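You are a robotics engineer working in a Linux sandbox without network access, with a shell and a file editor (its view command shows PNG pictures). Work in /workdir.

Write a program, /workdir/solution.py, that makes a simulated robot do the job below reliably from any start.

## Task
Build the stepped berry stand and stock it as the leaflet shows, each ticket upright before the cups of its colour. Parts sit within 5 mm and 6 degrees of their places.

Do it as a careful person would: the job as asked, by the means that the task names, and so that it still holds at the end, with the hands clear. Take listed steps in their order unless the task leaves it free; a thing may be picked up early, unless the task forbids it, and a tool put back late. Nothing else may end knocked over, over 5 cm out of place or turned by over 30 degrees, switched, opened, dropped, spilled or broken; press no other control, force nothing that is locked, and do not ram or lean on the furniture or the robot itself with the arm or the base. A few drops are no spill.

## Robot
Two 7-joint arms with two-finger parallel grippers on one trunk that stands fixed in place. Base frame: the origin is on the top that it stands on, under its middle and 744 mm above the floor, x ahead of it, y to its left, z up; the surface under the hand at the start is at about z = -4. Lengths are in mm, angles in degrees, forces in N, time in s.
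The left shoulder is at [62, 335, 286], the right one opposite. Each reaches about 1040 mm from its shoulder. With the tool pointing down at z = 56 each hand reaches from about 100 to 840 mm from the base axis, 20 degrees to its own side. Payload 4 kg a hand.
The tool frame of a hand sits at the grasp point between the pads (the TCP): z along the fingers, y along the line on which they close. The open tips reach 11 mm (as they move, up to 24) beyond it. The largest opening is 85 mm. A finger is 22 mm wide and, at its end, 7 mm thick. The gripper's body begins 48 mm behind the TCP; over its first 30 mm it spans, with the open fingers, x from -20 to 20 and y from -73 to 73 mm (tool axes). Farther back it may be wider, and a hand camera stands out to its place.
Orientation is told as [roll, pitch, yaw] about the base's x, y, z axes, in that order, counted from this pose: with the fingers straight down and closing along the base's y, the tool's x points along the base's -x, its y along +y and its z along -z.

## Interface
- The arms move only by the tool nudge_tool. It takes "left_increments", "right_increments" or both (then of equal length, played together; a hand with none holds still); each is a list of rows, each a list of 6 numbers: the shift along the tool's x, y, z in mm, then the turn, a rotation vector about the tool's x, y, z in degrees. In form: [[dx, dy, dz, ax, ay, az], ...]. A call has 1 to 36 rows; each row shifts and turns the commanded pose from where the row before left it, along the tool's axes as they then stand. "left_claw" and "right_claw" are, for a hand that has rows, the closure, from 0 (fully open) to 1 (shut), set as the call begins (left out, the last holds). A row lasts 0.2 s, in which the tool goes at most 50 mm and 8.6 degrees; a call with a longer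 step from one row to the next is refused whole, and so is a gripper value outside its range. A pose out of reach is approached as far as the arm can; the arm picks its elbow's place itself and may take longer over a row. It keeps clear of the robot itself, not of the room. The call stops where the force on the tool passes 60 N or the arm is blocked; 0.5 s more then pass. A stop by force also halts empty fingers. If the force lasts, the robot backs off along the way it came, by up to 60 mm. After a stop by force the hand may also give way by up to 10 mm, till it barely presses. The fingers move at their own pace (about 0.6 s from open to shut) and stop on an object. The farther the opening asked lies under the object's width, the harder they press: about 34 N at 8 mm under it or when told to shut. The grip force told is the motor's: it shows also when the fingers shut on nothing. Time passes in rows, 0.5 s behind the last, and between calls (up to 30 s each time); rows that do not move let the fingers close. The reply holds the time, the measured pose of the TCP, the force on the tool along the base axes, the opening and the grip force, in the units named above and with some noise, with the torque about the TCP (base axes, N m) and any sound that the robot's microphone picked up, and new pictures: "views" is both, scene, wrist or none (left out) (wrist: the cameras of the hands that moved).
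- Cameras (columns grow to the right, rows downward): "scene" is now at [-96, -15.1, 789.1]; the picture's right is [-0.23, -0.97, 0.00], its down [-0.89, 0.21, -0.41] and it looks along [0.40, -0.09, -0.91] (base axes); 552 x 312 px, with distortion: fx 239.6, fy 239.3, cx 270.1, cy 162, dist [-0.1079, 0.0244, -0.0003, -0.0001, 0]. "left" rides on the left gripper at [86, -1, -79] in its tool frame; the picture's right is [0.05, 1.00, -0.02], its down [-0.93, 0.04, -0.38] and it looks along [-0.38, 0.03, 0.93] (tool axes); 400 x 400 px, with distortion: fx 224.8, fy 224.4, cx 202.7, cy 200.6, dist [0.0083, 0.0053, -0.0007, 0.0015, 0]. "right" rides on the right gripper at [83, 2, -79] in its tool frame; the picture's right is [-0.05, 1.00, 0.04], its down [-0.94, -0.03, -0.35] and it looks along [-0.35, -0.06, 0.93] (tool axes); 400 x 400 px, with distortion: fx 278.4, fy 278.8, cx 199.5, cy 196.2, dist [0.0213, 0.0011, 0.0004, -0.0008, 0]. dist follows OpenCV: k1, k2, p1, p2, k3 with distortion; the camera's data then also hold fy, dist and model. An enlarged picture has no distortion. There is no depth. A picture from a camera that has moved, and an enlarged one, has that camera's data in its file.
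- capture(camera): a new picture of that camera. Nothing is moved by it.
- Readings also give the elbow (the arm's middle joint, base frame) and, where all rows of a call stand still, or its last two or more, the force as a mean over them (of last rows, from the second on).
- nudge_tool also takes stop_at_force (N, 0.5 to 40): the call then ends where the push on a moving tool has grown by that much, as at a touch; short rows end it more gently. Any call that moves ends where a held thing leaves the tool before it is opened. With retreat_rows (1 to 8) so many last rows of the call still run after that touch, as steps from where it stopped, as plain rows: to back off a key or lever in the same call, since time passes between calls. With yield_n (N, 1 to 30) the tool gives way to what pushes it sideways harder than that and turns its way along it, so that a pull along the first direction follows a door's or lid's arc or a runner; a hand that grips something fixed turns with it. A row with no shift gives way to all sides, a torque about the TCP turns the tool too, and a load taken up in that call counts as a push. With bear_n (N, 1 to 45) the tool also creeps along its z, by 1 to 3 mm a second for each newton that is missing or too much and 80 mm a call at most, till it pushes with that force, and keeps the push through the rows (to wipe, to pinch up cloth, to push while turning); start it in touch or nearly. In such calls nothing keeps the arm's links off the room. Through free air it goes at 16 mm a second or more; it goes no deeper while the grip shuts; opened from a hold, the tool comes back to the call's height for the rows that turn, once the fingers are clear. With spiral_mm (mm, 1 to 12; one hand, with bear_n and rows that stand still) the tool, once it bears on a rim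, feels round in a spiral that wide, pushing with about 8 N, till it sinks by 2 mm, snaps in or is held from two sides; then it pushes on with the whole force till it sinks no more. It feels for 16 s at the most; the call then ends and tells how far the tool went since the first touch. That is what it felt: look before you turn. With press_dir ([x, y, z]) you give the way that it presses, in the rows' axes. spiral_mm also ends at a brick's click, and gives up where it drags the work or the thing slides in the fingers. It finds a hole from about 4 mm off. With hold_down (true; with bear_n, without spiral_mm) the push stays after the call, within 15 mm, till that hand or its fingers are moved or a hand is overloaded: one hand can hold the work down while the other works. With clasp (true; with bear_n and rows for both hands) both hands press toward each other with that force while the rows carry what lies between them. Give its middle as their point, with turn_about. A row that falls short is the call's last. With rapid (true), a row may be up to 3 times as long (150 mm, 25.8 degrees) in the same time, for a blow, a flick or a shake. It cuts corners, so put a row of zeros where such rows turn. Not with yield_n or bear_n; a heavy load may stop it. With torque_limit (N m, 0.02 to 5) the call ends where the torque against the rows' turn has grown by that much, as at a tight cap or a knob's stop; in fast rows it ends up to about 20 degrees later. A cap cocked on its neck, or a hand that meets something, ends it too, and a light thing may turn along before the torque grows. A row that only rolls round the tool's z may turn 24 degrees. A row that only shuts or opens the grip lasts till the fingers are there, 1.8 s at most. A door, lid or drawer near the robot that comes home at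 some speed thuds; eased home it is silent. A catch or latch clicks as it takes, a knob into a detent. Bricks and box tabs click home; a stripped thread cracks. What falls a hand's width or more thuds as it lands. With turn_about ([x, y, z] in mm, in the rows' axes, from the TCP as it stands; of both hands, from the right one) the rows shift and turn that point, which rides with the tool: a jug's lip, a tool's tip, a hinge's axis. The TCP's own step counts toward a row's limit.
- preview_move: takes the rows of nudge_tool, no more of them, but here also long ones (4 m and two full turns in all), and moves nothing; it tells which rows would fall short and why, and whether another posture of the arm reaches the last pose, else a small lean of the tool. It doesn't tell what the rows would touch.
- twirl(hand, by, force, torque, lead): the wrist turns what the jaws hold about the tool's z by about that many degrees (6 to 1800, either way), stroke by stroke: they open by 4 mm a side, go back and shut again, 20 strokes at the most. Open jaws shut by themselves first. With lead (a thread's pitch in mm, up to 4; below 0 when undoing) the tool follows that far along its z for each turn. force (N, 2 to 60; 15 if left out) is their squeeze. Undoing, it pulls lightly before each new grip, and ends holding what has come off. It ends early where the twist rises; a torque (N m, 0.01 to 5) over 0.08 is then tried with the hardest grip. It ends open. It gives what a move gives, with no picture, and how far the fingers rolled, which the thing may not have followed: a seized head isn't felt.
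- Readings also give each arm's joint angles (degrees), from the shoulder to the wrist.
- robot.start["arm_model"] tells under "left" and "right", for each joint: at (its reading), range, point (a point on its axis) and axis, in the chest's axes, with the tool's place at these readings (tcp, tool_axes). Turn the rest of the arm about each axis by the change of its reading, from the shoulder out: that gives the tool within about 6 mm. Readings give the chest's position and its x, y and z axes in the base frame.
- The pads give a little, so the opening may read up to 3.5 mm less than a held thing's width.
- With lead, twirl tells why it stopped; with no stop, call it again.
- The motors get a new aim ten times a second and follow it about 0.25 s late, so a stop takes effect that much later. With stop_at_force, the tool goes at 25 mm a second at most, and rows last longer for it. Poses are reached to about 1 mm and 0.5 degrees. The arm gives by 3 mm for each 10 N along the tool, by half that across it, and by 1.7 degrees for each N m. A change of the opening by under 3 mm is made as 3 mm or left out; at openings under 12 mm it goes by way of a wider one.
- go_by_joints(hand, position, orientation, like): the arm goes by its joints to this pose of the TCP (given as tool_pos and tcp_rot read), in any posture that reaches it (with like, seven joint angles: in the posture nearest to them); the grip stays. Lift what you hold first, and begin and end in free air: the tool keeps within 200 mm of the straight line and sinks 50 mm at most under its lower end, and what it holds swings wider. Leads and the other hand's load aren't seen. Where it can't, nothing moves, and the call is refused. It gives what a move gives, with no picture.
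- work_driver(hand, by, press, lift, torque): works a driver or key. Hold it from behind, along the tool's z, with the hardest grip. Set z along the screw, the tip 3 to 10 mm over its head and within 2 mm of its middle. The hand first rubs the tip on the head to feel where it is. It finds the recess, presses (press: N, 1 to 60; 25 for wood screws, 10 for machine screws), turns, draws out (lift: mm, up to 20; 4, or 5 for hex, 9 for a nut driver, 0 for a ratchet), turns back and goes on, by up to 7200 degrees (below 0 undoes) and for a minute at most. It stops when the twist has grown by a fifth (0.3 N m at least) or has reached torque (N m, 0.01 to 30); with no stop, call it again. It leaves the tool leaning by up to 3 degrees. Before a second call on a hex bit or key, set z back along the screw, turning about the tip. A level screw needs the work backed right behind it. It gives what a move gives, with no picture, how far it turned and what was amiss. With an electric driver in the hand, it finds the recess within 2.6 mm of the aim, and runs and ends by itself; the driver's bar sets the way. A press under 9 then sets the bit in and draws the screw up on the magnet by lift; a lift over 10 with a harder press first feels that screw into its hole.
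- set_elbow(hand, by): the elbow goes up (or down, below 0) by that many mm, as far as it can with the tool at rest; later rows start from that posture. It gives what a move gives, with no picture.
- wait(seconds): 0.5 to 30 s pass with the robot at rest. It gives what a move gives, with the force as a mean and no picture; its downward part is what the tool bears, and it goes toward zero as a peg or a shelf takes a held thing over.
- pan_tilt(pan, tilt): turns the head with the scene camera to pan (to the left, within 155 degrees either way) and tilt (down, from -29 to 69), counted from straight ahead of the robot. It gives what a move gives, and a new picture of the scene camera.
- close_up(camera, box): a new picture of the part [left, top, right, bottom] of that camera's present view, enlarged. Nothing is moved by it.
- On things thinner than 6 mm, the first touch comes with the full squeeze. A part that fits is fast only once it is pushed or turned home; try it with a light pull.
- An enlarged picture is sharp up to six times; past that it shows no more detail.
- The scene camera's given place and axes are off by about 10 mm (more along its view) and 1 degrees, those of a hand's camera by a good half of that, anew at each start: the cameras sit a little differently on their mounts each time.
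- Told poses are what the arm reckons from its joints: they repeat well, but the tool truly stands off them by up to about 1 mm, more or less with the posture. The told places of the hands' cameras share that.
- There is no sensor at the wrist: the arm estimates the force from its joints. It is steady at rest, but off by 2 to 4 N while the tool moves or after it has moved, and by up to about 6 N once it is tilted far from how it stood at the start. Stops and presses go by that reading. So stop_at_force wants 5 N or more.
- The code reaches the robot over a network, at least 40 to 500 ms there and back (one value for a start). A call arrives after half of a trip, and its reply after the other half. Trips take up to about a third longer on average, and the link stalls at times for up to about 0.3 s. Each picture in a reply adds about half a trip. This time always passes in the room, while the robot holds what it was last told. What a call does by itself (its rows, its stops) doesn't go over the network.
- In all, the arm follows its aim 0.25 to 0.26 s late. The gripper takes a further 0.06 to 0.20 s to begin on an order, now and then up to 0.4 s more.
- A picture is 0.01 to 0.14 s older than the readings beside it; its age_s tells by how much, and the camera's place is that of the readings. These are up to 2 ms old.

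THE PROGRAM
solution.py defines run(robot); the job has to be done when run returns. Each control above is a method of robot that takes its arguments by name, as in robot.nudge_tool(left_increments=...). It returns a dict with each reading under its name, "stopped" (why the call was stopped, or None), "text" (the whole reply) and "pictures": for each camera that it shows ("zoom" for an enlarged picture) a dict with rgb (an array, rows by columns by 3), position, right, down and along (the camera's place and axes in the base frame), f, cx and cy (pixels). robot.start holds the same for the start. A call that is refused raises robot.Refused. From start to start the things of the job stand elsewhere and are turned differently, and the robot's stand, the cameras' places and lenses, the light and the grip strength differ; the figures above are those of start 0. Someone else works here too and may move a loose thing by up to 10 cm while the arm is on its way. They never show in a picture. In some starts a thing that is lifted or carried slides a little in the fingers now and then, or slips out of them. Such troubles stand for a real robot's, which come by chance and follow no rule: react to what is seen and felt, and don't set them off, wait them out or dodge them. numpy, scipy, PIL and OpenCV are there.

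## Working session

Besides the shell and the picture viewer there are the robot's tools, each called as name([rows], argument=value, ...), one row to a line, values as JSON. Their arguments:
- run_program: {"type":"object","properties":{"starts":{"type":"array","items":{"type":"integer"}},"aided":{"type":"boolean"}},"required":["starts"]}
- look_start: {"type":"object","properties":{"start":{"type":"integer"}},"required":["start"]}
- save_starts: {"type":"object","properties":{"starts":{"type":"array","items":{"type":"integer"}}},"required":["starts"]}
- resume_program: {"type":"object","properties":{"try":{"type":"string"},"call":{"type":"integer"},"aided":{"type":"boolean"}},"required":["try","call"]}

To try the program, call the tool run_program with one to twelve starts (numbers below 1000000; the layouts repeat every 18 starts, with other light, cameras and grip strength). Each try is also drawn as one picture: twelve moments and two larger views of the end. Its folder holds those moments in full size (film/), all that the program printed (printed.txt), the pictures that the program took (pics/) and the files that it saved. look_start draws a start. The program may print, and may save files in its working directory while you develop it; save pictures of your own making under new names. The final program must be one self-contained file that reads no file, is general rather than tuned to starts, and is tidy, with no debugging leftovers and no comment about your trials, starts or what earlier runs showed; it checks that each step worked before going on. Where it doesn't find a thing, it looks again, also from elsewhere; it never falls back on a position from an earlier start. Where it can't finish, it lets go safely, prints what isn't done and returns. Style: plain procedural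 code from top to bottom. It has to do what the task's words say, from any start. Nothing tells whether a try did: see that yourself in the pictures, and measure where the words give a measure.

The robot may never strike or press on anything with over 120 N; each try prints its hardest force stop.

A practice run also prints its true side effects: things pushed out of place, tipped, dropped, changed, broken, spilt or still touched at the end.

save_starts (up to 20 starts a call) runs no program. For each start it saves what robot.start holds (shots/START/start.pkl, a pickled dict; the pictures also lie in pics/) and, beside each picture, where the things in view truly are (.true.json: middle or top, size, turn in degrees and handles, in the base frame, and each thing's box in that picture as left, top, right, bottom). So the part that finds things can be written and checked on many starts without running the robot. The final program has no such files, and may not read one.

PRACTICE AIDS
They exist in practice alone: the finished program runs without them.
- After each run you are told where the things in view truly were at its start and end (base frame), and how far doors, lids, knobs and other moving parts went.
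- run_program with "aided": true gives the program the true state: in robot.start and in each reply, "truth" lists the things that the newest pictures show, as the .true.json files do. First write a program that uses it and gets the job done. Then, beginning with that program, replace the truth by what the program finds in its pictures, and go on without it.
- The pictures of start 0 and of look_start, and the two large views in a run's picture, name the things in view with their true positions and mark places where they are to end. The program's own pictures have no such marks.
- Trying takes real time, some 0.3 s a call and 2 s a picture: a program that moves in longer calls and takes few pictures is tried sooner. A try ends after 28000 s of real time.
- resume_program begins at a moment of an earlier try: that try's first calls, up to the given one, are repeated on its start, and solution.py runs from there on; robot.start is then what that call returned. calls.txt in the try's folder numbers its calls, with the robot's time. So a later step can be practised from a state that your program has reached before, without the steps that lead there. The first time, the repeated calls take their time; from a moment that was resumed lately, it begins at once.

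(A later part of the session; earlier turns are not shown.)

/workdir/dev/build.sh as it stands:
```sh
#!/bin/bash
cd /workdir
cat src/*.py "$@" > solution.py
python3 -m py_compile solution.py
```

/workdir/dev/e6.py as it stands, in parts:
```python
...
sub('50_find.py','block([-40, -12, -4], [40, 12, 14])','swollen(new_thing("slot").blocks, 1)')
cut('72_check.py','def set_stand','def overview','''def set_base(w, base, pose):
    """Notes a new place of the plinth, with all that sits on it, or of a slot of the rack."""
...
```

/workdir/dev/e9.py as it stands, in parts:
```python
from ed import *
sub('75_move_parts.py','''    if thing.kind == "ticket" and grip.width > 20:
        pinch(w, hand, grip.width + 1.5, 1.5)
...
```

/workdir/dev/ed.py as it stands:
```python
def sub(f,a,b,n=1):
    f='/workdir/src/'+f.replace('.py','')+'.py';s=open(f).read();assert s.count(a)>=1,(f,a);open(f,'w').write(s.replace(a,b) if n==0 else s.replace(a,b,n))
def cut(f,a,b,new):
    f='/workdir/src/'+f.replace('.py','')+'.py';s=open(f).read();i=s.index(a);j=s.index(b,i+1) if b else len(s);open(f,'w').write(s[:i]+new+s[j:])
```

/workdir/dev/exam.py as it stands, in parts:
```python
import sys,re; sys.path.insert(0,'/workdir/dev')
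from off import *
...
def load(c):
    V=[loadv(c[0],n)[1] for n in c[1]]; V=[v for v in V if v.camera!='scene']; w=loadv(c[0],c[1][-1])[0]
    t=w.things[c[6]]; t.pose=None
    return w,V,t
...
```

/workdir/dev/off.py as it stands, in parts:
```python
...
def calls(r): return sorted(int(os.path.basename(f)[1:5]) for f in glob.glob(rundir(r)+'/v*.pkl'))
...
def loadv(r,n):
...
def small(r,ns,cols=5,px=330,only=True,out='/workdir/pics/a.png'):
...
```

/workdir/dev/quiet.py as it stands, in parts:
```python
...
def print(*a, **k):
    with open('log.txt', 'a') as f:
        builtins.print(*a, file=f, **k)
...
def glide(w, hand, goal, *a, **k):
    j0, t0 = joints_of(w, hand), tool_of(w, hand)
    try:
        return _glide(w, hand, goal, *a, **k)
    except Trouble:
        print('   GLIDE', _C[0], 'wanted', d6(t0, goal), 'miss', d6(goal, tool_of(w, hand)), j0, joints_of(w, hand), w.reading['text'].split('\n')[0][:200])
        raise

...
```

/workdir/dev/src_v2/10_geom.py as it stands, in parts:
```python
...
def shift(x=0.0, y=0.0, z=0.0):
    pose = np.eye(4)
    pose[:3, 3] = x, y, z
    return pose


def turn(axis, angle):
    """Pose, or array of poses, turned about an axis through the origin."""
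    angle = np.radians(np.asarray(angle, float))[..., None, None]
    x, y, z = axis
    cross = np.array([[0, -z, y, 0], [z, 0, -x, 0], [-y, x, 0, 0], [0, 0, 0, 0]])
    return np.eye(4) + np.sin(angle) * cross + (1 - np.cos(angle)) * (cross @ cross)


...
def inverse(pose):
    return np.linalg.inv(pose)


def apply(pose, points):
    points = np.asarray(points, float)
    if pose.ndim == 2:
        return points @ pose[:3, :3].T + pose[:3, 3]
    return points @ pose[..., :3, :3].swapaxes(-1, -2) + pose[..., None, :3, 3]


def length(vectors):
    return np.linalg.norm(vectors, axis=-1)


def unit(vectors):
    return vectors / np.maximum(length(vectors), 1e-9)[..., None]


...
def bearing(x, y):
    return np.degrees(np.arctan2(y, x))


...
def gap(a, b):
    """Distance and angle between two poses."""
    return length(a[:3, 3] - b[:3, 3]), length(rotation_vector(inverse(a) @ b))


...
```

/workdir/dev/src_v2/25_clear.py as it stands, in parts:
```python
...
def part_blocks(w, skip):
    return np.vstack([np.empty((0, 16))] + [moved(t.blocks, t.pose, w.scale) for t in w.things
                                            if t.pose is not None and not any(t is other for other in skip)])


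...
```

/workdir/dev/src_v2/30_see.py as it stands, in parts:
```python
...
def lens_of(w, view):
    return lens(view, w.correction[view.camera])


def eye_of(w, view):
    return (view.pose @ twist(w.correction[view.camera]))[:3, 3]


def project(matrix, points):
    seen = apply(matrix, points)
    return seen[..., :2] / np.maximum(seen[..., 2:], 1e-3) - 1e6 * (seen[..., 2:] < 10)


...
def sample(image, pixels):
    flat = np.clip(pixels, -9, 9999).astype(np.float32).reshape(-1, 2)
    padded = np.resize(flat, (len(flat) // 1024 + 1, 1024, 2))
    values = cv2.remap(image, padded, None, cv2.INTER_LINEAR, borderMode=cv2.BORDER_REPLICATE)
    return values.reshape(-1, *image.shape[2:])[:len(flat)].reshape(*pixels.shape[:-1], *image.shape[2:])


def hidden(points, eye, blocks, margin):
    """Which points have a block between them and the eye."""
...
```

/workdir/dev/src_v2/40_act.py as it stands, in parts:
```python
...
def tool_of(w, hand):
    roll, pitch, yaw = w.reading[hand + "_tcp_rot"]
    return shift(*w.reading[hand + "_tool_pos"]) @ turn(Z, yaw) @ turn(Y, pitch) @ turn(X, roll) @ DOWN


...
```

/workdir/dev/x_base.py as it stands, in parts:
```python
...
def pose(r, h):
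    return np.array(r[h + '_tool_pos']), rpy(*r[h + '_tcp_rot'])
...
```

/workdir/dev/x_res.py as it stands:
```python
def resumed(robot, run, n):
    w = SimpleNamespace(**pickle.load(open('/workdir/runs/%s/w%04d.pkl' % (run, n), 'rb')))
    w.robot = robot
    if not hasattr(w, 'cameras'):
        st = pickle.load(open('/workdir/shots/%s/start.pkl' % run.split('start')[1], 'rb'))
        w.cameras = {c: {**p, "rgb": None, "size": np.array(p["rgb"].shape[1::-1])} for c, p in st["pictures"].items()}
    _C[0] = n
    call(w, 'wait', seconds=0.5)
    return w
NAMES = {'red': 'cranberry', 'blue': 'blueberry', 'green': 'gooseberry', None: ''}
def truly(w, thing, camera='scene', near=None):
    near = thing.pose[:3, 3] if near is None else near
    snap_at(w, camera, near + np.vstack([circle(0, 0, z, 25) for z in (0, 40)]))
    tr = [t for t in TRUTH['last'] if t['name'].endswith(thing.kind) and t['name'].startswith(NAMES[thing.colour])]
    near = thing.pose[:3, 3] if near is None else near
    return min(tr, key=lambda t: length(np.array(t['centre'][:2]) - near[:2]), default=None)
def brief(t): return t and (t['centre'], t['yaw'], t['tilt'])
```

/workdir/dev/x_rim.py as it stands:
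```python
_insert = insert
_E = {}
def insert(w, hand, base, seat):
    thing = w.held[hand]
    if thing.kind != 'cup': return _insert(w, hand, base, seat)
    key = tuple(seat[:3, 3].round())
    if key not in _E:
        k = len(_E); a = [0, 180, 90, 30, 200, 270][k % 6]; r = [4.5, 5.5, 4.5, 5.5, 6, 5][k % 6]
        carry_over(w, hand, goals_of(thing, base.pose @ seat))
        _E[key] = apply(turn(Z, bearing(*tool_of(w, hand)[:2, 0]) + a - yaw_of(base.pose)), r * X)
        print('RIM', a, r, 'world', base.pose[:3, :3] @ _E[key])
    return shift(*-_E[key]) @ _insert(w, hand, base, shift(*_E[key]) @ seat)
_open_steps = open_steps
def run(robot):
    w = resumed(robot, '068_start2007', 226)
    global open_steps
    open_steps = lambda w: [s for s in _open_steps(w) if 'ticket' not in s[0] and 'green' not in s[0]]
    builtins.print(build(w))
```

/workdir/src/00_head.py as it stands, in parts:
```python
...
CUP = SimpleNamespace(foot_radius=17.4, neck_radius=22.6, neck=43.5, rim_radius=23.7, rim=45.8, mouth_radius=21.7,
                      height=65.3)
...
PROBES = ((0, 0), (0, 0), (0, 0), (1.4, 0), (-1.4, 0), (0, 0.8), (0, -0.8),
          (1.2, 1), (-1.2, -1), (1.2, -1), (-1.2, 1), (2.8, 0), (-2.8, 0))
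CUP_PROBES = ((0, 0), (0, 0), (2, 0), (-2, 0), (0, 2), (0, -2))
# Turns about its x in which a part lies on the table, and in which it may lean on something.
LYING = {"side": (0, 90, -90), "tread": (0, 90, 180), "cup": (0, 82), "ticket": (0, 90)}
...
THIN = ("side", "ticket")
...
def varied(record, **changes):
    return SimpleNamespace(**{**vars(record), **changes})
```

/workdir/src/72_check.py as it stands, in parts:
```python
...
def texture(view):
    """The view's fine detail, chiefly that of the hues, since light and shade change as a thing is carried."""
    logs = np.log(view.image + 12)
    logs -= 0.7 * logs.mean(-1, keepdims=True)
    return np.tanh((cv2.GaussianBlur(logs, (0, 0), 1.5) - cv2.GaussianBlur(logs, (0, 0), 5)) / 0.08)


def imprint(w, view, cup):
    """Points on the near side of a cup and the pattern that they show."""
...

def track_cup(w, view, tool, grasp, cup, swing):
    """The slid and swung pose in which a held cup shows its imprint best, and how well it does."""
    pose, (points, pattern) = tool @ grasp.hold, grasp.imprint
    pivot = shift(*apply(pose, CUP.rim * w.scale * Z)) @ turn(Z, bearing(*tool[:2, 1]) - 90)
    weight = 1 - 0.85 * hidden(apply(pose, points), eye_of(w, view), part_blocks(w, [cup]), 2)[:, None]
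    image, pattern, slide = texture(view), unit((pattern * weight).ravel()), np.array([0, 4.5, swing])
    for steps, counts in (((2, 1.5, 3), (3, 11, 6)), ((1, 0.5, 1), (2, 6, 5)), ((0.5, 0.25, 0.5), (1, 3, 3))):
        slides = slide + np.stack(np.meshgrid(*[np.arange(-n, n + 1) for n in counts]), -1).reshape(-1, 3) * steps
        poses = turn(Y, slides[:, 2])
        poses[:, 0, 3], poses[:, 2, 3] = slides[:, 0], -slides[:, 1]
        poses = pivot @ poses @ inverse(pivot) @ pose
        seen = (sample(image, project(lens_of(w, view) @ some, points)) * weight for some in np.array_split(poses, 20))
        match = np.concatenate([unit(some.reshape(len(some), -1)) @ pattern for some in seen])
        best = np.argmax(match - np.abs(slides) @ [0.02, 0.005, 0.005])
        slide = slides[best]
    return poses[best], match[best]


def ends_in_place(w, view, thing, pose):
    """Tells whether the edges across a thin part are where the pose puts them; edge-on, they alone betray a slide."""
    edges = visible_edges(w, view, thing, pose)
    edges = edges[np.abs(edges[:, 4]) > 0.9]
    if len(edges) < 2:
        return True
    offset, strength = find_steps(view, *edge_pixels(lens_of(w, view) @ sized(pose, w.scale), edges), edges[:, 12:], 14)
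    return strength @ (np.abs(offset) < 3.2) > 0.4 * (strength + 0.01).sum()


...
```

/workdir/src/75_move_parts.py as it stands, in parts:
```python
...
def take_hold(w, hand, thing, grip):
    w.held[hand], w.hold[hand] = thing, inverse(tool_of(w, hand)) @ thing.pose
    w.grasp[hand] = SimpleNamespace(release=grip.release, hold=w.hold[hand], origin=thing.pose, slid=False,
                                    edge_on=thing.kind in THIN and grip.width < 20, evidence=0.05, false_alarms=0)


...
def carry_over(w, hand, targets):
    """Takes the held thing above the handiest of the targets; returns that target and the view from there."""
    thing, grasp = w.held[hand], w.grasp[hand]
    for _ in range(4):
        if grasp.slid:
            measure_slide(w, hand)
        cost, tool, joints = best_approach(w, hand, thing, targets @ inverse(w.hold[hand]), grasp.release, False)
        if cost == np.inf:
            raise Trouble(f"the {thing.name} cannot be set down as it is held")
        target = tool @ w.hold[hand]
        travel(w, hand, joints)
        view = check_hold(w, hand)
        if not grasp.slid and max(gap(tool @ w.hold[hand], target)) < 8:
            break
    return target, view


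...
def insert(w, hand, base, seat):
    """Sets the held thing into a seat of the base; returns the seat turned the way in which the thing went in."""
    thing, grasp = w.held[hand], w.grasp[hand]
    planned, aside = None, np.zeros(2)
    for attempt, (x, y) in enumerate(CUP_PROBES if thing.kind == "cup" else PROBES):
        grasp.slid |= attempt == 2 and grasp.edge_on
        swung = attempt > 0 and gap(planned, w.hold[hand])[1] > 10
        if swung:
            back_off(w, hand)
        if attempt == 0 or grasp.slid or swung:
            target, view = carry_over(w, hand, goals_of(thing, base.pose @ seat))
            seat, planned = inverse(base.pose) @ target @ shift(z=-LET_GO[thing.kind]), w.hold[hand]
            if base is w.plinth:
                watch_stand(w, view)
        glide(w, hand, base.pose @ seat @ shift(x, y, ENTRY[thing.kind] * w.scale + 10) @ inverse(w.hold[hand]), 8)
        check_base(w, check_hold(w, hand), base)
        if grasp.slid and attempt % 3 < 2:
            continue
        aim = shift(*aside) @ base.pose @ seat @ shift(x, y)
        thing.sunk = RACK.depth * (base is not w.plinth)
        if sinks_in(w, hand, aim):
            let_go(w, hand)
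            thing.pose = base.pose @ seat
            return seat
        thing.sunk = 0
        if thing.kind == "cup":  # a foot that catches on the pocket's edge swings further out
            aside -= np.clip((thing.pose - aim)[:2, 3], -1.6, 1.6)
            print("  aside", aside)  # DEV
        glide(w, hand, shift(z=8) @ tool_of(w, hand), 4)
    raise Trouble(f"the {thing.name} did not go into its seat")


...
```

```bash
cd /workdir && python3 - <<'E'
import sys; sys.path.insert(0,'/workdir/dev')
from off import *
r='071_start2007'; C=calls(r); ns=[]
for n in (756,998,1772,2448): ns.append(C[C.index(n)-1])
small(r,ns+[756,998,1772,2448],4,330)
E
sed -n '750,757p' runs/071_start2007/calls.txt | cut -c1-150; grep -n "def hand_blocks" -A16 src/20_shapes.py
```

```text
750 1046.7 s wait
751 1047.7 s wait
752 1048.8 s wait
753 1050.1 s nudge_tool
754 1052.1 s nudge_tool
755 1053.7 s nudge_tool
756 1053.7 s close_up
757 1055.1 s nudge_tool
204:def hand_blocks(opening):
205-    """Five blocks for the body and the camera, then those of the fingers."""
206-    tip, half = tip_reach(opening), opening / 2
207-    blocks = [block([-20, -64 - opening / 10, -105], [20, 64 + opening / 10, -56], 8),
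208-              block([-38, -40, -200], [38, 40, -96], 20),
209-              block([-54, -17, -121], [-30, 17, -82]),
210-              block([64, -17, -116], [103, 17, -78], 8),
211-              block([36, -48, -170], [81, 48, -136], 6)]
212-    for sign in (-1, 1):
213-        blocks += [block([-11, sign * half, tip - 38], [11, sign * (half + 7), tip]),
214-                   block([-11, sign * half, tip - 40], [11, sign * (half + 13.5), tip - 6])]
215-        root, knuckle, back, heel, crank = [1, sign, 1] * np.array([
216-            [0, 13, -77], [0, half + 8, tip - 45], [0, half + 9, tip - 14], [0, half + 26, tip - 51],
217-            [0, 55 + opening / 11, -63 - opening / 4]])
218-        for a, b, width in ((root, knuckle, 19.5), (knuckle, heel, 14), (back, heel, 14), (heel, crank, 16)):
219-            link = block([-width, -length(b - a) / 2 - 6, -6], [width, length(b - a) / 2 + 6, 6], 4)
220-            blocks.append(moved(link, shift(*(a + b) / 2) @ turn(X, bearing(*(b - a)[1:])))[0])
```

View /workdir/pics/a.png

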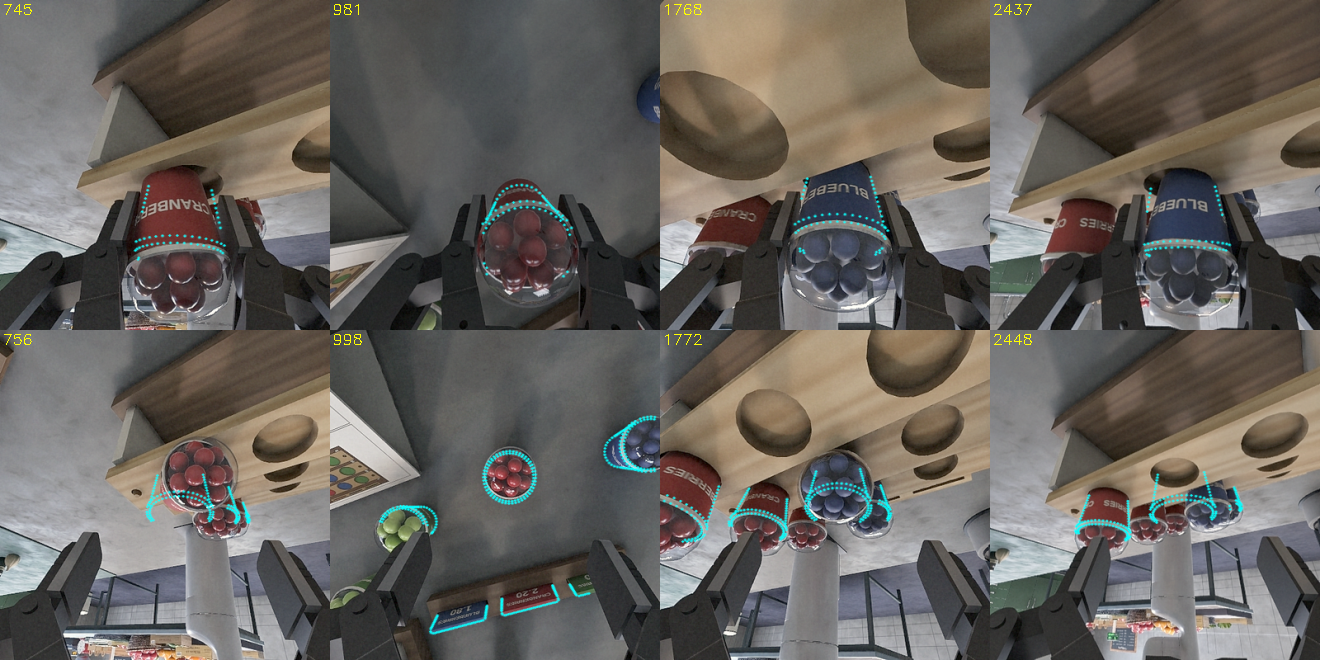

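```bash
cd /workdir && ls runs/071_start2007/pics | sed -n 1,4p; cat > /tmp/ls.py <<'E'
import sys; sys.path.insert(0,'/workdir/dev')
from off import *
def land(r,n,sw=np.arange(-40,41,5)):
    w,v=loadv(r,n); h=v.camera; cup=w.held[h]; g=w.grasp[h]; tool=tool_of(w,h)
    pose,(points,pattern)=tool@g.hold,g.imprint
    pivot=shift(*apply(pose,CUP.rim*w.scale*Z))@turn(Z,bearing(*tool[:2,1])-90)
    weight=1-.85*hidden(apply(pose,points),eye_of(w,v),part_blocks(w,[cup]),2)[:,None]
    im,pat=texture(v),unit((pattern*weight).ravel()); s=''
    for a in sw:
        sl=np.stack(np.meshgrid(np.arange(-10,11,2),np.arange(-22,10,.5),[a]),-1).reshape(-1,3)
        P=turn(Y,sl[:,2]); P[:,0,3],P[:,2,3]=sl[:,0],-sl[:,1]; P=pivot@P@inverse(pivot)@pose
        m=unit((sample(im,project(lens_of(w,v)@P,points))*weight).reshape(len(P),-1))@pat
        b=m.argmax(); s+=' %d:%02d(%d,%d)'%(a,100*m[b],sl[b,0],sl[b,1])
    print(n,s)
if __name__=='__main__':
    r='071_start2007'; C=calls(r)
    for n in [c for c in C if 715<c<750]+[1768,2437]:
        if loadv(r,n)[1].camera!='scene': land(r,n,np.arange(-32,33,8))
E
python3 /tmp/ls.py
```

```text
1000_zoom.json
1000_zoom.png
1006_zoom.json
1006_zoom.png
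718  -32:33(-4,-11) -24:27(-8,-11) -16:34(8,-1) -8:55(-2,-3) 0:79(0,0) 8:58(10,7) 16:36(10,9) 24:21(6,-12) 32:17(6,-9)
722  -32:30(-10,-17) -24:34(8,-7) -16:25(8,-5) -8:49(-4,-7) 0:51(0,-4) 8:41(10,4) 16:29(10,5) 24:20(10,7) 32:15(8,7)
725  -32:30(8,-7) -24:25(-8,-15) -16:27(8,-4) -8:52(-4,-7) 0:55(0,-3) 8:38(10,5) 16:25(10,6) 24:20(-2,-2) 32:15(4,-12)
729  -32:25(-6,-21) -24:30(8,-12) -16:28(10,-10) -8:41(-4,-12) 0:50(0,-9) 8:43(10,-1) 16:36(10,1) 24:25(10,3) 32:21(10,6)
732  -32:25(-4,-20) -24:24(-6,-19) -16:26(8,-11) -8:42(-4,-12) 0:51(0,-9) 8:44(10,-1) 16:32(10,0) 24:22(10,3) 32:18(10,6)
736  -32:20(4,-22) -24:31(-2,-22) -16:26(10,-15) -8:36(-10,-20) 0:48(0,-13) 8:44(8,-7) 16:38(10,-4) 24:28(10,-2) 32:24(10,2)
739  -32:24(2,-22) -24:25(0,-21) -16:25(-10,-5) -8:37(-10,-19) 0:47(0,-13) 8:43(8,-7) 16:38(10,-4) 24:28(10,-1) 32:25(10,2)
743  -32:20(2,-14) -24:25(6,-21) -16:26(6,-19) -8:38(-4,-19) 0:43(0,-16) 8:41(8,-10) 16:32(10,-7) 24:24(10,-4) 32:20(10,-1)
745  -32:24(10,-14) -24:20(10,-13) -16:26(8,-22) -8:38(-2,-22) 0:40(4,-17) 8:38(6,-14) 16:31(10,-10) 24:26(10,-7) 32:25(10,-4)
1768  -32:32(-4,-22) -24:39(-6,-21) -16:55(-8,-19) -8:65(-6,-16) 0:48(0,-10) 8:42(8,-4) 16:35(4,-3) 24:27(10,3) 32:17(-2,9)
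2437  -32:17(-8,-22) -24:17(-10,-3) -16:22(6,-22) -8:37(-6,-22) 0:41(-8,-20) 8:42(10,-13) 16:30(10,-10) 24:23(-2,7) 32:17(-10,-16)
```

```bash
cd /workdir && cat > /tmp/ed5.py <<'E'
import sys; sys.path.insert(0,'/workdir/dev')
from ed import *
cut('72_check','def track_cup(','def ends_in_place','''def track_cup(w, view, tool, grasp, cup, swing):
    """The pose in which a held cup shows its imprint best, and how well it does.

    Between the pads the cup can slide ahead, slide down, swing and tip sideways; these are sought from coarse to fine.
    """
    pose, (points, pattern) = tool @ grasp.hold, grasp.imprint
    pivot = shift(*apply(pose, CUP.rim * w.scale * Z)) @ turn(Z, bearing(*tool[:2, 1]) - 90)
    weight = 1 - 0.85 * hidden(apply(pose, points), eye_of(w, view), part_blocks(w, [cup]), 2)[:, None]
    image, pattern, slide = texture(view), unit((pattern * weight).ravel()), np.array([0, 0, swing, 0])
    for steps, counts in (((2, 1.5, 3, 4), (3, 14, 6, 1)), ((1, 0.5, 1, 2), (2, 6, 5, 2)),
                          ((0.5, 0.25, 0.5, 0.6), (1, 3, 3, 2))):
        slides = slide + np.stack(np.meshgrid(*[np.arange(-n, n + 1) for n in counts]), -1).reshape(-1, 4) * steps
        poses = turn(Y, slides[:, 2]) @ turn(X, slides[:, 3])
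        poses[:, 0, 3], poses[:, 2, 3] = slides[:, 0], -slides[:, 1]
        poses = pivot @ poses @ inverse(pivot) @ pose
        seen = (sample(image, project(lens_of(w, view) @ some, points)) * weight for some in np.array_split(poses, 60))
        match = np.concatenate([unit(some.reshape(len(some), -1)) @ pattern for some in seen])
        best = np.argmax(match - np.abs(slides) @ [0.02, 0.005, 0.005, 0.01])
        slide = slides[best]
    print("  slide", slide, end="")  # DEV
    return poses[best], match[best]


''')
E
python3 /tmp/ed5.py; dev/build.sh; cat > /tmp/tk2.py <<'E'
import sys; sys.path.insert(0,'/workdir/dev')
from off import *
from multiprocessing import Pool
D=pickle.load(open('/tmp/cups.pkl','rb')); L=[]
S.print=lambda *a,**k:L.append(a[1])
def one(i):
    c=D[i]; w=c.w; cup=SimpleNamespace(pose=c.pose); g=SimpleNamespace(hold=c.hold,imprint=imprint(w,varied(c.first,image=c.first.image.astype(np.float32)),cup)); out=[]
    for k,v in enumerate(c.views):
        S.part_blocks=lambda w,s:getattr(v,'blocks',np.empty((0,16)))
        t=time.process_time(); p,m=track_cup(w,varied(v,image=v.image.astype(np.float32)),v.tool,g,cup,0)
        out.append([i,k,m,*L[-1],time.process_time()-t])
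    return out
if __name__=='__main__':
    r='071_start2007'; s=''
    for n in [c for c in calls(r) if 715<c<750 or 1755<c<1770 or 2405<c<2440 or 298<c<340]:
        w,v=loadv(r,n); h=v.camera
        if h!='scene': p,m=track_cup(w,v,tool_of(w,h),w.grasp[h],w.held[h],0); s+='%d %.2f %s | '%(n,m,L[-1].round().astype(int))
    print(s)
    with Pool(2) as p: R=np.array(sum(p.map(one,[i for i,c in enumerate(D) if len(c.views) in(4,5)]),[]))
    for k in range(5):
        r=R[R[:,1]==k]; print(k,len(r),'m',np.percentile(r[:,2],[0,50]),*[np.percentile(abs(r[:,j]),[90,98,100]).round(1) for j in(3,4,5,6)],r[:,7].mean().round(2))
E
OMP_NUM_THREADS=1 python3 /tmp/tk2.py
```

```text
300 0.79 [ 2 -4  4  1] | 303 0.82 [ 2 -4  3  1] | 307 0.79 [ 2 -4  2  1] | 309 0.73 [ 4 -4  2  1] | 312 0.80 [ 2 -5  2  1] | 316 0.63 [ 6 -9  3  0] | 319 0.60 [ 4 -9  6  1] | 323 0.25 [  0 -18   0   2] | 329 0.54 [  2 -15   7   3] | 332 0.57 [  6 -14   8   3] | 336 0.54 [  5 -14   9   3] | 339 0.59 [  2 -14  10   3] | 718 0.80 [0 0 0 0] | 722 0.73 [ 0 -4 -2 -4] | 725 0.77 [ 0 -4 -2 -4] | 729 0.74 [ 0 -9  0 -5] | 732 0.74 [ 0 -9  0 -5] | 736 0.68 [  1 -13   0  -5] | 739 0.68 [  0 -13   0  -5] | 743 0.67 [  0 -16  -2  -5] | 745 0.61 [  0 -20  -3  -5] | 1757 0.73 [ 0 -3  0  0] | 1759 0.72 [-2 -8 -3  0] | 1762 0.72 [-2 -8 -4  1] | 1766 0.71 [ -2 -10  -4   1] | 1768 0.50 [  0 -11   0  -1] | 2408 0.78 [ 0 -1  0  0] | 2412 0.74 [ 0 -4  2  3] | 2415 0.76 [ 0 -4  2  3] | 2419 0.73 [ 0 -8  0  3] | 2421 0.70 [  0 -14   0   4] | 2424 0.72 [  0 -13   0   4] | 2428 0.68 [  0 -17   0   4] | 2431 0.68 [  0 -16   0   4] | 2435 0.62 [  0 -18   0   3] | 2437 0.50 [  0 -18   0   5] | 
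0 175 m [0.87 0.96] [0.  0.5 0.5] [0.8 1.  1.2] [0.5 1.  2.5] [0.  0.  2.6] 0.33
1 175 m [0.75 0.91] [0.  0.5 0.5] [0.8 1.1 6.5] [0.5 1.  1. ] [0.  0.  4.6] 0.33
2 175 m [0.5  0.78] [0.  0.5 1. ] [1.  1.4 9.5] [0.5 1.8 6.5] [0.  1.  4.6] 0.33
3 175 m [0.43 0.76] [0.  0.5 0.5] [ 1.   2.  10.5] [0.5 1.8 6. ] [0.  0.6 4. ] 0.33
4 174 m [0.5  0.77] [0.5 0.5 1. ] [1.  3.7 9.8] [ 1.5  2.5 18.5] [0.  0.9 2.6] 0.33
```

```bash
cd /workdir && cat > /tmp/tk3.py <<'E'
import sys; sys.path.insert(0,'/tmp')
from tk2 import *
import inspect
src=inspect.getsource(S.track_cup); pb=S.part_blocks
for name,reps in [('pen',[('[0.02, 0.005, 0.005, 0.01]','[0.01, 0.002, 0.004, 0.01]')]),
                  ('pen+twice',[('[0.02, 0.005, 0.005, 0.01]','[0.01, 0.002, 0.004, 0.01]'),('((1, 0.5, 1, 2), (2, 6, 5, 2)),','*2*[((1, 0.5, 1, 2), (2, 6, 5, 1))],')])]:
    s=src
    for a,b in reps: assert a in s; s=s.replace(a,b)
    exec(s,S.__dict__); import tk2; tk2.track_cup=S.track_cup; S.part_blocks=pb
    r='071_start2007'; s=''
    for n in [c for c in calls(r) if 735<c<750 or 1755<c<1770 or 2425<c<2440 or 308<c<340 or 1385<c<1400]:
        w,v=loadv(r,n); h=v.camera
        if h!='scene': p,m=S.track_cup(w,v,tool_of(w,h),w.grasp[h],w.held[h],0); s+='%d %.2f %s | '%(n,m,L[-1].round().astype(int))
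    print(name,s)
    with Pool(2) as p: R=np.array(sum(p.map(one,[i for i,c in enumerate(D) if len(c.views) in(4,5)]),[]))
    for k in (2,3,4):
        r=R[R[:,1]==k]; print(k,len(r),'m',np.percentile(r[:,2],[0,50]),*[np.percentile(abs(r[:,j]),[90,98,100]).round(1) for j in(3,4,5,6)],r[:,7].mean().round(2))
for i in np.unique(R[(abs(R[:,6])>1.5)|(abs(R[:,5])>2.9)|(abs(R[:,3])>1.4),0]): print(int(i),*['%.2f%s'%(x[2],x[3:7].round().astype(int)) for x in R[R[:,0]==i]])
E
OMP_NUM_THREADS=1 python3 /tmp/tk3.py
```

```text
pen 309 0.74 [ 4 -4  1  1] | 312 0.80 [ 2 -5  2  1] | 316 0.65 [ 8 -9  3  0] | 319 0.62 [ 6 -8  5  1] | 323 0.39 [  6 -12  13   3] | 329 0.57 [  6 -14   9   1] | 332 0.60 [  7 -13   9   3] | 336 0.56 [  6 -13  10   3] | 339 0.61 [  4 -14  10   3] | 736 0.68 [  1 -13   0  -5] | 739 0.68 [  1 -12   0  -5] | 743 0.67 [  0 -16  -2  -5] | 745 0.62 [  0 -20  -4  -5] | 1387 0.61 [  0 -18   0   3] | 1391 0.74 [ -4 -17   0   3] | 1397 0.79 [  0 -17   0   2] | 1399 0.77 [  0 -17   1   2] | 1757 0.73 [ 0 -3  0  0] | 1759 0.72 [-3 -9 -3  0] | 1762 0.73 [-2 -8 -4  1] | 1766 0.72 [ -3 -11  -5   1] | 1768 0.67 [ -6 -17  -8   0] | 2428 0.68 [  0 -17   0   4] | 2431 0.69 [  0 -16   0   4] | 2435 0.64 [ -1 -18   0   4] | 2437 0.62 [ -5 -21  -4   5] | 
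2 175 m [0.5  0.78] [0.5 0.5 1. ] [1.  1.8 9.5] [1.  2.5 6.5] [0.  1.4 4.6] 0.39
3 175 m [0.43 0.76] [0.5 0.8 1.5] [ 1.   1.8 10.5] [1.  2.3 6. ] [0.  0.6 4. ] 0.38
4 174 m [0.51 0.77] [0.5 1.  1.5] [1.2 4.  9.8] [ 1.5  2.5 18.5] [0.  1.  2.6] 0.38
pen+twice 309 0.74 [ 4 -4  1  1] | 312 0.80 [ 2 -5  2  1] | 316 0.65 [ 8 -9  3  0] | 319 0.62 [ 6 -8  5  1] | 323 0.39 [  6 -12  13   3] | 329 0.57 [  6 -14   9   1] | 332 0.60 [  7 -13   9   3] | 336 0.56 [  6 -13  10   3] | 339 0.61 [  4 -14  10   3] | 736 0.68 [  1 -13   0  -5] | 739 0.68 [  1 -12   0  -5] | 743 0.67 [  0 -16  -2  -5] | 745 0.62 [  0 -20  -4  -5] | 1387 0.61 [  0 -18   0   3] | 1391 0.74 [ -4 -17   0   3] | 1397 0.79 [  0 -17   0   2] | 1399 0.77 [  0 -17   1   2] | 1757 0.73 [ 0 -3  0  0] | 1759 0.72 [-3 -9 -3  0] | 1762 0.73 [-2 -8 -4  1] | 1766 0.72 [ -3 -11  -5   1] | 1768 0.67 [ -6 -17  -8   0] | 2428 0.68 [  0 -17   0   4] | 2431 0.69 [  0 -16   0   4] | 2435 0.64 [ -1 -18   0   4] | 2437 0.62 [ -5 -21  -4   5] | 
2 175 m [0.5  0.78] [0.5 0.5 1. ] [1.  1.8 9.5] [1.  2.5 6.5] [0.  1.4 4.6] 0.41
3 175 m [0.43 0.76] [0.5 0.8 1.5] [ 1.   1.8 10.5] [1.  2.3 6. ] [0.  0.6 4. ] 0.41
4 174 m [0.51 0.77] [0.5 1.  1.5] [1.2 4.  9.8] [ 1.5  2.5 18.5] [0.  1.  2.6] 0.41
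15 0.96[0 0 0 0] 0.96[0 0 0 0] 0.79[0 0 4 0] 0.76[0 0 4 0] 0.60[0 0 2 0]
24 0.94[ 0  1  0 -3] 0.78[ 0  6  0 -5] 0.66[ 0 10  0 -5] 0.64[ 0 10  0 -4] 0.53[ 0 10 -2 -3]
44 0.90[0 0 0 0] 0.85[0 0 0 0] 0.74[ 0  2 -4  0] 0.73[ 0  2 -3  0] 0.62[ 2  4 -2  0]
61 0.96[0 0 0 0] 0.93[0 1 0 0] 0.68[ 0  6  0 -2] 0.70[ 0  7  0 -1] 0.73[ 0  6 -1  0]
63 0.97[0 0 0 0] 0.86[ 0  1 -1  0] 0.79[ 0  1 -6 -1] 0.81[ 0  1 -6  0] 0.77[ 0  0 -6  0]
211 0.92[0 0 0 0] 0.77[0 0 0 0] 0.55[-1  1 -2 -1] 0.49[-1  1 -2  0] 0.56[-1  1 -2 -2]
217 0.90[0 0 0 0] 0.85[0 0 0 0] 0.68[ 0  6  0 -2] 0.57[ 0  6 -1  0] 0.70[ 0  6  0 -1]
457 0.96[0 0 0 0] 0.94[0 0 0 0] 0.81[0 0 0 0] 0.81[0 0 0 0] 0.79[ 2  1 -1  0]
493 0.93[ 0 -1  0  0] 0.89[0 0 0 0] 0.84[ 0 -1  0  0] 0.83[ 0 -1  0  0] 0.52[ 0 -4 18  3]
500 0.96[ 0 -1  0  0] 0.94[0 0 0 0] 0.50[ 0 -1 -1  0] 0.46[-2 -1  1  1] 0.52[-2 -1  0  0]
```

```bash
cd /workdir && cat > /tmp/ed6.py <<'E'
import sys; sys.path.insert(0,'/workdir/dev')
from ed import *
sub('72_check','[0.02, 0.005, 0.005, 0.01]','[0.01, 0.002, 0.004, 0.01]')
sub('00_head','''CUP_PROBES = ((0, 0), (0, 0), (2, 0), (-2, 0), (0, 2), (0, -2))
''','')
sub('75_move_parts','''    thing, grasp = w.held[hand], w.grasp[hand]
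    planned, aside = None, np.zeros(2)
    for attempt, (x, y) in enumerate(CUP_PROBES if thing.kind == "cup" else PROBES):''','''    thing, grasp, planned = w.held[hand], w.grasp[hand], w.hold[hand]
    for attempt, (x, y) in enumerate(PROBES[:3] if thing.kind == "cup" else PROBES):''')
sub('75_move_parts','swung = attempt > 0 and gap(','swung = gap(')
sub('75_move_parts','shift(*aside) @','shift(*grasp.aside) @')
cut('75_move_parts','''        if thing.kind == "cup":  # a foot''','''        glide(w, hand, shift(z=8) @ tool_of''','''        if thing.kind == "cup":  # one that has caught on the pocket's edge leans toward the pocket's middle
            grasp.aside += 2 * thing.pose[:2, 2] / max(length(thing.pose[:2, 2]), 0.03)
            print("  aside", grasp.aside)  # DEV
''')
sub('75_move_parts','''origin=thing.pose, slid=False,
                                    edge_on=thing.kind in THIN and grip.width < 20, evidence=0.05, false_alarms=0)''','''origin=thing.pose, aside=np.zeros(2),
                                    edge_on=thing.kind in THIN and grip.width < 20, evidence=0.05, slid=False,
                                    false_alarms=0)''')
E
python3 /tmp/ed6.py; dev/build.sh dev/quiet.py dev/x_res.py dev/x_rim.py
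```

```text
(no output)
```

resume_program(try="068_start2007", call=226, aided=true)

```text
start 2007: the program ran to its end; ended at 1293 s after 715 calls; force stops 0; side effects: none; picture: runs/072_start2007/film.png
truly, at the start (base frame, mm): grooved plinth middle [294.0, 150.0, 14.0], turned -90.0 degrees; stepped side middle [496.0, 464.0, 61.0], turned 102.0 degrees; stepped side middle [545.0, 474.0, 61.0], turned 102.0 degrees; cup tread middle [118.0, 518.0, 4.0], turned -139.0 degrees; cup tread middle [286.0, 525.0, 4.0], turned -93.0 degrees; cup tread middle [387.0, 523.0, 4.0], turned -99.0 degrees; cranberry cup middle [123.0, 87.0, 30.0], turned -117.0 degrees; cranberry cup middle [217.0, -112.0, 30.0], turned -162.0 degrees; cranberry cup middle [567.0, -165.0, 30.0], turned -98.0 degrees; cranberry ticket middle [416.0, -132.0, 21.0], turned -91.0 degrees; blueberry cup middle [307.0, -75.0, 30.0], turned -162.0 degrees; blueberry cup middle [530.0, -277.0, 30.0], turned -33.0 degrees; blueberry cup middle [212.0, -281.0, 30.0], turned -98.0 degrees; blueberry ticket middle [417.0, -58.0, 21.0], turned 89.0 degrees; gooseberry cup middle [247.0, -216.0, 30.0], turned -10.0 degrees; gooseberry cup middle [524.0, -39.0, 30.0], turned -6.0 degrees
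truly, at the end (base frame, mm): grooved plinth middle [293.0, 150.0, 14.0], turned -90.0 degrees; stepped side middle [305.0, 274.0, 61.0], turned 0.0 degrees; stepped side middle [303.0, 26.0, 61.0], turned 0.0 degrees; cup tread middle [370.0, 149.0, 109.0], turned 89.0 degrees; cup tread middle [304.0, 149.0, 77.0], turned 90.0 degrees; cup tread middle [237.0, 150.0, 45.0], turned 89.0 degrees; cranberry cup middle [372.0, 225.0, 140.0], turned -172.0 degrees; cranberry cup middle [239.0, 223.0, 76.0], turned 21.0 degrees; cranberry cup middle [304.0, 225.0, 108.0], turned -178.0 degrees; cranberry ticket middle [416.0, -132.0, 21.0], turned -91.0 degrees; blueberry cup middle [238.0, 148.0, 76.0], turned 43.0 degrees; blueberry cup middle [303.0, 148.0, 108.0], turned -14.0 degrees; blueberry cup middle [369.0, 148.0, 140.0], turned -158.0 degrees; blueberry ticket middle [417.0, -58.0, 21.0], turned 89.0 degrees; gooseberry cup middle [247.0, -216.0, 30.0], turned -10.0 degrees; gooseberry cup middle [524.0, -39.0, 30.0], turned -6.0 degrees
True
```

```bash
cd /workdir; grep -E "^RIM|^  in |Trying|aside|seat " runs/07[2-9]_start2007/log.txt | sed 's/  */ /g; s/\(\.[0-9]\)[0-9]*\([] ]\)/\1\2/g' | tr '\n' '|' | sed 's/RIM/\nRIM/g' | cut -c1-900
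```

```text
RIM 0 4.5 world [4.2 1.4 0. ]| in [ 0.5 -0.3 6.7 1.7 -4.8 0.2]| aside [-2. 0.0]| in [-0.2 0.1 3.1 -1.4 2.8 -0.3 ]| in [-6.9 -5.3 -0.5 -3.5 3.3 0.1]| aside [-0.2 0.9]| in [-5.0 -2.4 7.2 1.1 -0.3 -0.1 ]| aside [-0.9 -0.1]|Trying again: the red cup did not go into its seat.| in [ 0.4 0.7 3.6 0.8 -0.6 -0.3]| in [-0.0 1.1 0.0 0.2 0.6 0.0]| seat red cup [-0.3 0.8 0.7 -0.2 0.2 -0.0] 0.9 85|
RIM 180 5.5 world [-5.5 0.0 0. ]| in [-0.6 -0.5 6.9 -2.3 0.5 -0.3 ]| in [-0.2 -0.2 6.1 -6.1 1.9 0.0]| aside [ 1.9 -0.2]| in [ 0.3 1.5 3.3 0.6 -0.6 -0.0]| in [-0.9 1.7 -0.0 1.8 -0.2 0.4 ]| seat red cup [-0.9 0.1 1.6 -0.3 0.5 -0.0] 0.8 95|
RIM 90 4.5 world [1.5 4.2 0. ]| in [-2.5 1.1 6.8 1.7 5.0 -0.2]| aside [ 0.7 -1.8]| in [-0.7 -0.4 4.5 0.0 0.8 0.0]| in [-0.2 -0.6 -0.9 0.0 -1.3 0.0]| seat red cup [-0.2 2.0 -0.2 -0.8 0.4 -0.0] 0.7 85|
RIM 30 5.5 world [-2.7 -4.7 0. ]| in [ 1.0 -0.4 7.7 -0.1 -2.1 0. ]| aside [-0.8 1.8 ]| in [ 1.1 1.1 8.1 1.0 -1.7 -0.0]| aside [-2.6 2.8]| in [-5.9 -3.0 4.6 -0.8 2.0 0.2]| aside [-1. 1.6]|Trying again: the blue cup did not go into its seat.| in [ 2.9 1.1 8.2 -1.6 0.6 -0.6]| aside [-2.3 0.1]| in [-0.1 0.2 4.9 3.2 -2.7 -0.3]| in [-0.3 2.0 5.0 6.9 -4.9 0.2]| aside [-0.7 1.2]| in [ 2.0 4.0 7.3 3.5 -0.3 0.4]| aside [-0.8 3.2]|Trying again: the blue cup did not go into its seat.| in [ 0.4 0.1 8.2 2.0 -0.2 0.1]| aside [-0.4 1.9]| in [-0.0 -0.5 6.3 -1.3 -5.6 0.0]| aside [1.5 2.1]| in [-1.3 -0.6 4.5 -0.2 0.4 -0.0]| in [-2.1 -0.0 -0.7 -0.2 1.2 -0.1]| seat blue cup [ 1.8 1.3 -0.2 -0.4 -0.0 0.0] 0.8 95|
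RIM 200 6 world [-6. 0.0 0. ]| in [-0.0 0.1 7.1 0.3 -0.6 0.2]| in [ 0.5 0.7 5.6 0.8 0.8 -0.2]| aside [ 1.2 -0.6 ]| in [ 1.5 -1.4 3.4 -0.9 -1.6 0.0]| in [ 1.8 -1.5 -0.3 -2.1 -1.0 0.1]| seat blue cup [-1.8 -1.2 0.7 0.3 0.4 -0.1 ] 0.8 84|
RIM 270 5 world [-3.2 -3.8 0. ]| in [ 0.0 -0.4 8.6 -1.4 -0.1 0.0]| aside [1.4 1.0]| in [0.1 1. 3.7 1.1 0.0 0.0]| in [ 0.1 0.9 0.0 1.0 0.2 -0.0]| seat blue cup [ 1.1 -0.8 0.8 -0.2 0.4 -0.0] 0.9 85| seat red cup [-1.5 -1.1 -0.3 -0.4 0.5 -0.0] 0.8 170| seat blue cup [-0.8 -0.2 -0.3 1.0 -0.6 0.0] 0.9 224| seat red cup [-0.5 -0.1 -0.4 -1.1 -0.3 -0.0] 0.7 206| seat blue cup [-0.2 -0.5 -0.3 0.7 0.5 0.1 ] 0.9 233| seat red cup [-0.4 1.7 -0.4 -0.4 0.5 0.0] 0.7 260| seat blue cup [ 0.2 0.3 -0.5 -1.6 -0.0 -0.0] 0.9 235|
```

```bash
cd /workdir && grep -oE "^RIM|slide \[[^]]*\]  match [0-9.]*|^  in " runs/072_start2007/log.txt | sed 's/  */ /g; s/slide //; s/ match//; s/\.[0-9]*\([] ]\)/\1/g; s/ *\]/]/; s/\[ /[/' | tr '\n' ' ' | sed 's/RIM/\nRIM/g; s/  */ /g' | sed -n '2p;5p'; python3 - <<'E'
import sys; sys.path.insert(0,'/workdir/dev')
from off import *
r='072_start2007'; C=[c for c in calls(r) if 280<c<325]; print(C)
small(r,[c for c in C if loadv(r,c)[1].camera!='scene'][:10],5,300)
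E
```

```text
RIM [0 -0 0 0] 0.9 [0 -0 0 0] 0.88 [4 -3 5 1] 0.76 in [2 -3 5 0] 0.8 [0 -4 2 0] 0.63 in [7 -3 0 2] 0.6 in [2 -3 3 0] 0.81 [8 -7 3 0] 0.67 in [5 -7 5 0] 0.75 [4 -8 5 0] 0.72 [5 -7 4 0] 0.72 [4 -7 5 0] 0.72 in [4 -9 4 0] 0.69 in [0 0 0 0] 0.98 [0 0 0 0] 0.95 [0 -0 0 0] 0.84 
RIM [0 0 0 0] 0.78 [0 -0 0 0] 0.77 [0 -4 1 1] 0.65 in [0 -4 0 1] 0.67 [0 -8 2 2] 0.53 in [0 -9 2 3] 0.56 [5 -9 0 2] 0.51 in [0 -12 0 4] 0.58 [0 -11 -0 4] 0.56 [6 -8 2 3] 0.53 [1 -13 0 4] 0.55 in [3 -12 2 4] 0.57 [7 -13 6 3] 0.49 in [8 -17 10 2] 0.42 in [3 -20 7 4] 0.51 [6 -19 8 4] 0.41 [4 -22 11 1] 0.34 in [4 -22 13 6] 0.37 [1 -6 8 0] 0.2 [0 1 8 0] 0.19 [0 -0 0 0] 0.95 [0 -0 0 0] 0.87 [0 -0 0 0] 0.66 [0 -0 0 0] 0.64 [0 -4 0 -2] 0.63 in [0 -4 0 -2] 0.63 [4 -7 6 -0] 0.62 in [3 -7 6 -0] 0.59 [3 -7 6 -0] 0.64 in [4 -7 5 0] 0.65 in [0 -0 0 0] 0.97 [0 -0 0 0] 0.92 [0 -1 -0 0] 0.77 
[283, 286, 287, 289, 293, 296, 300, 302, 305, 309, 313, 314, 318, 319, 321]
```

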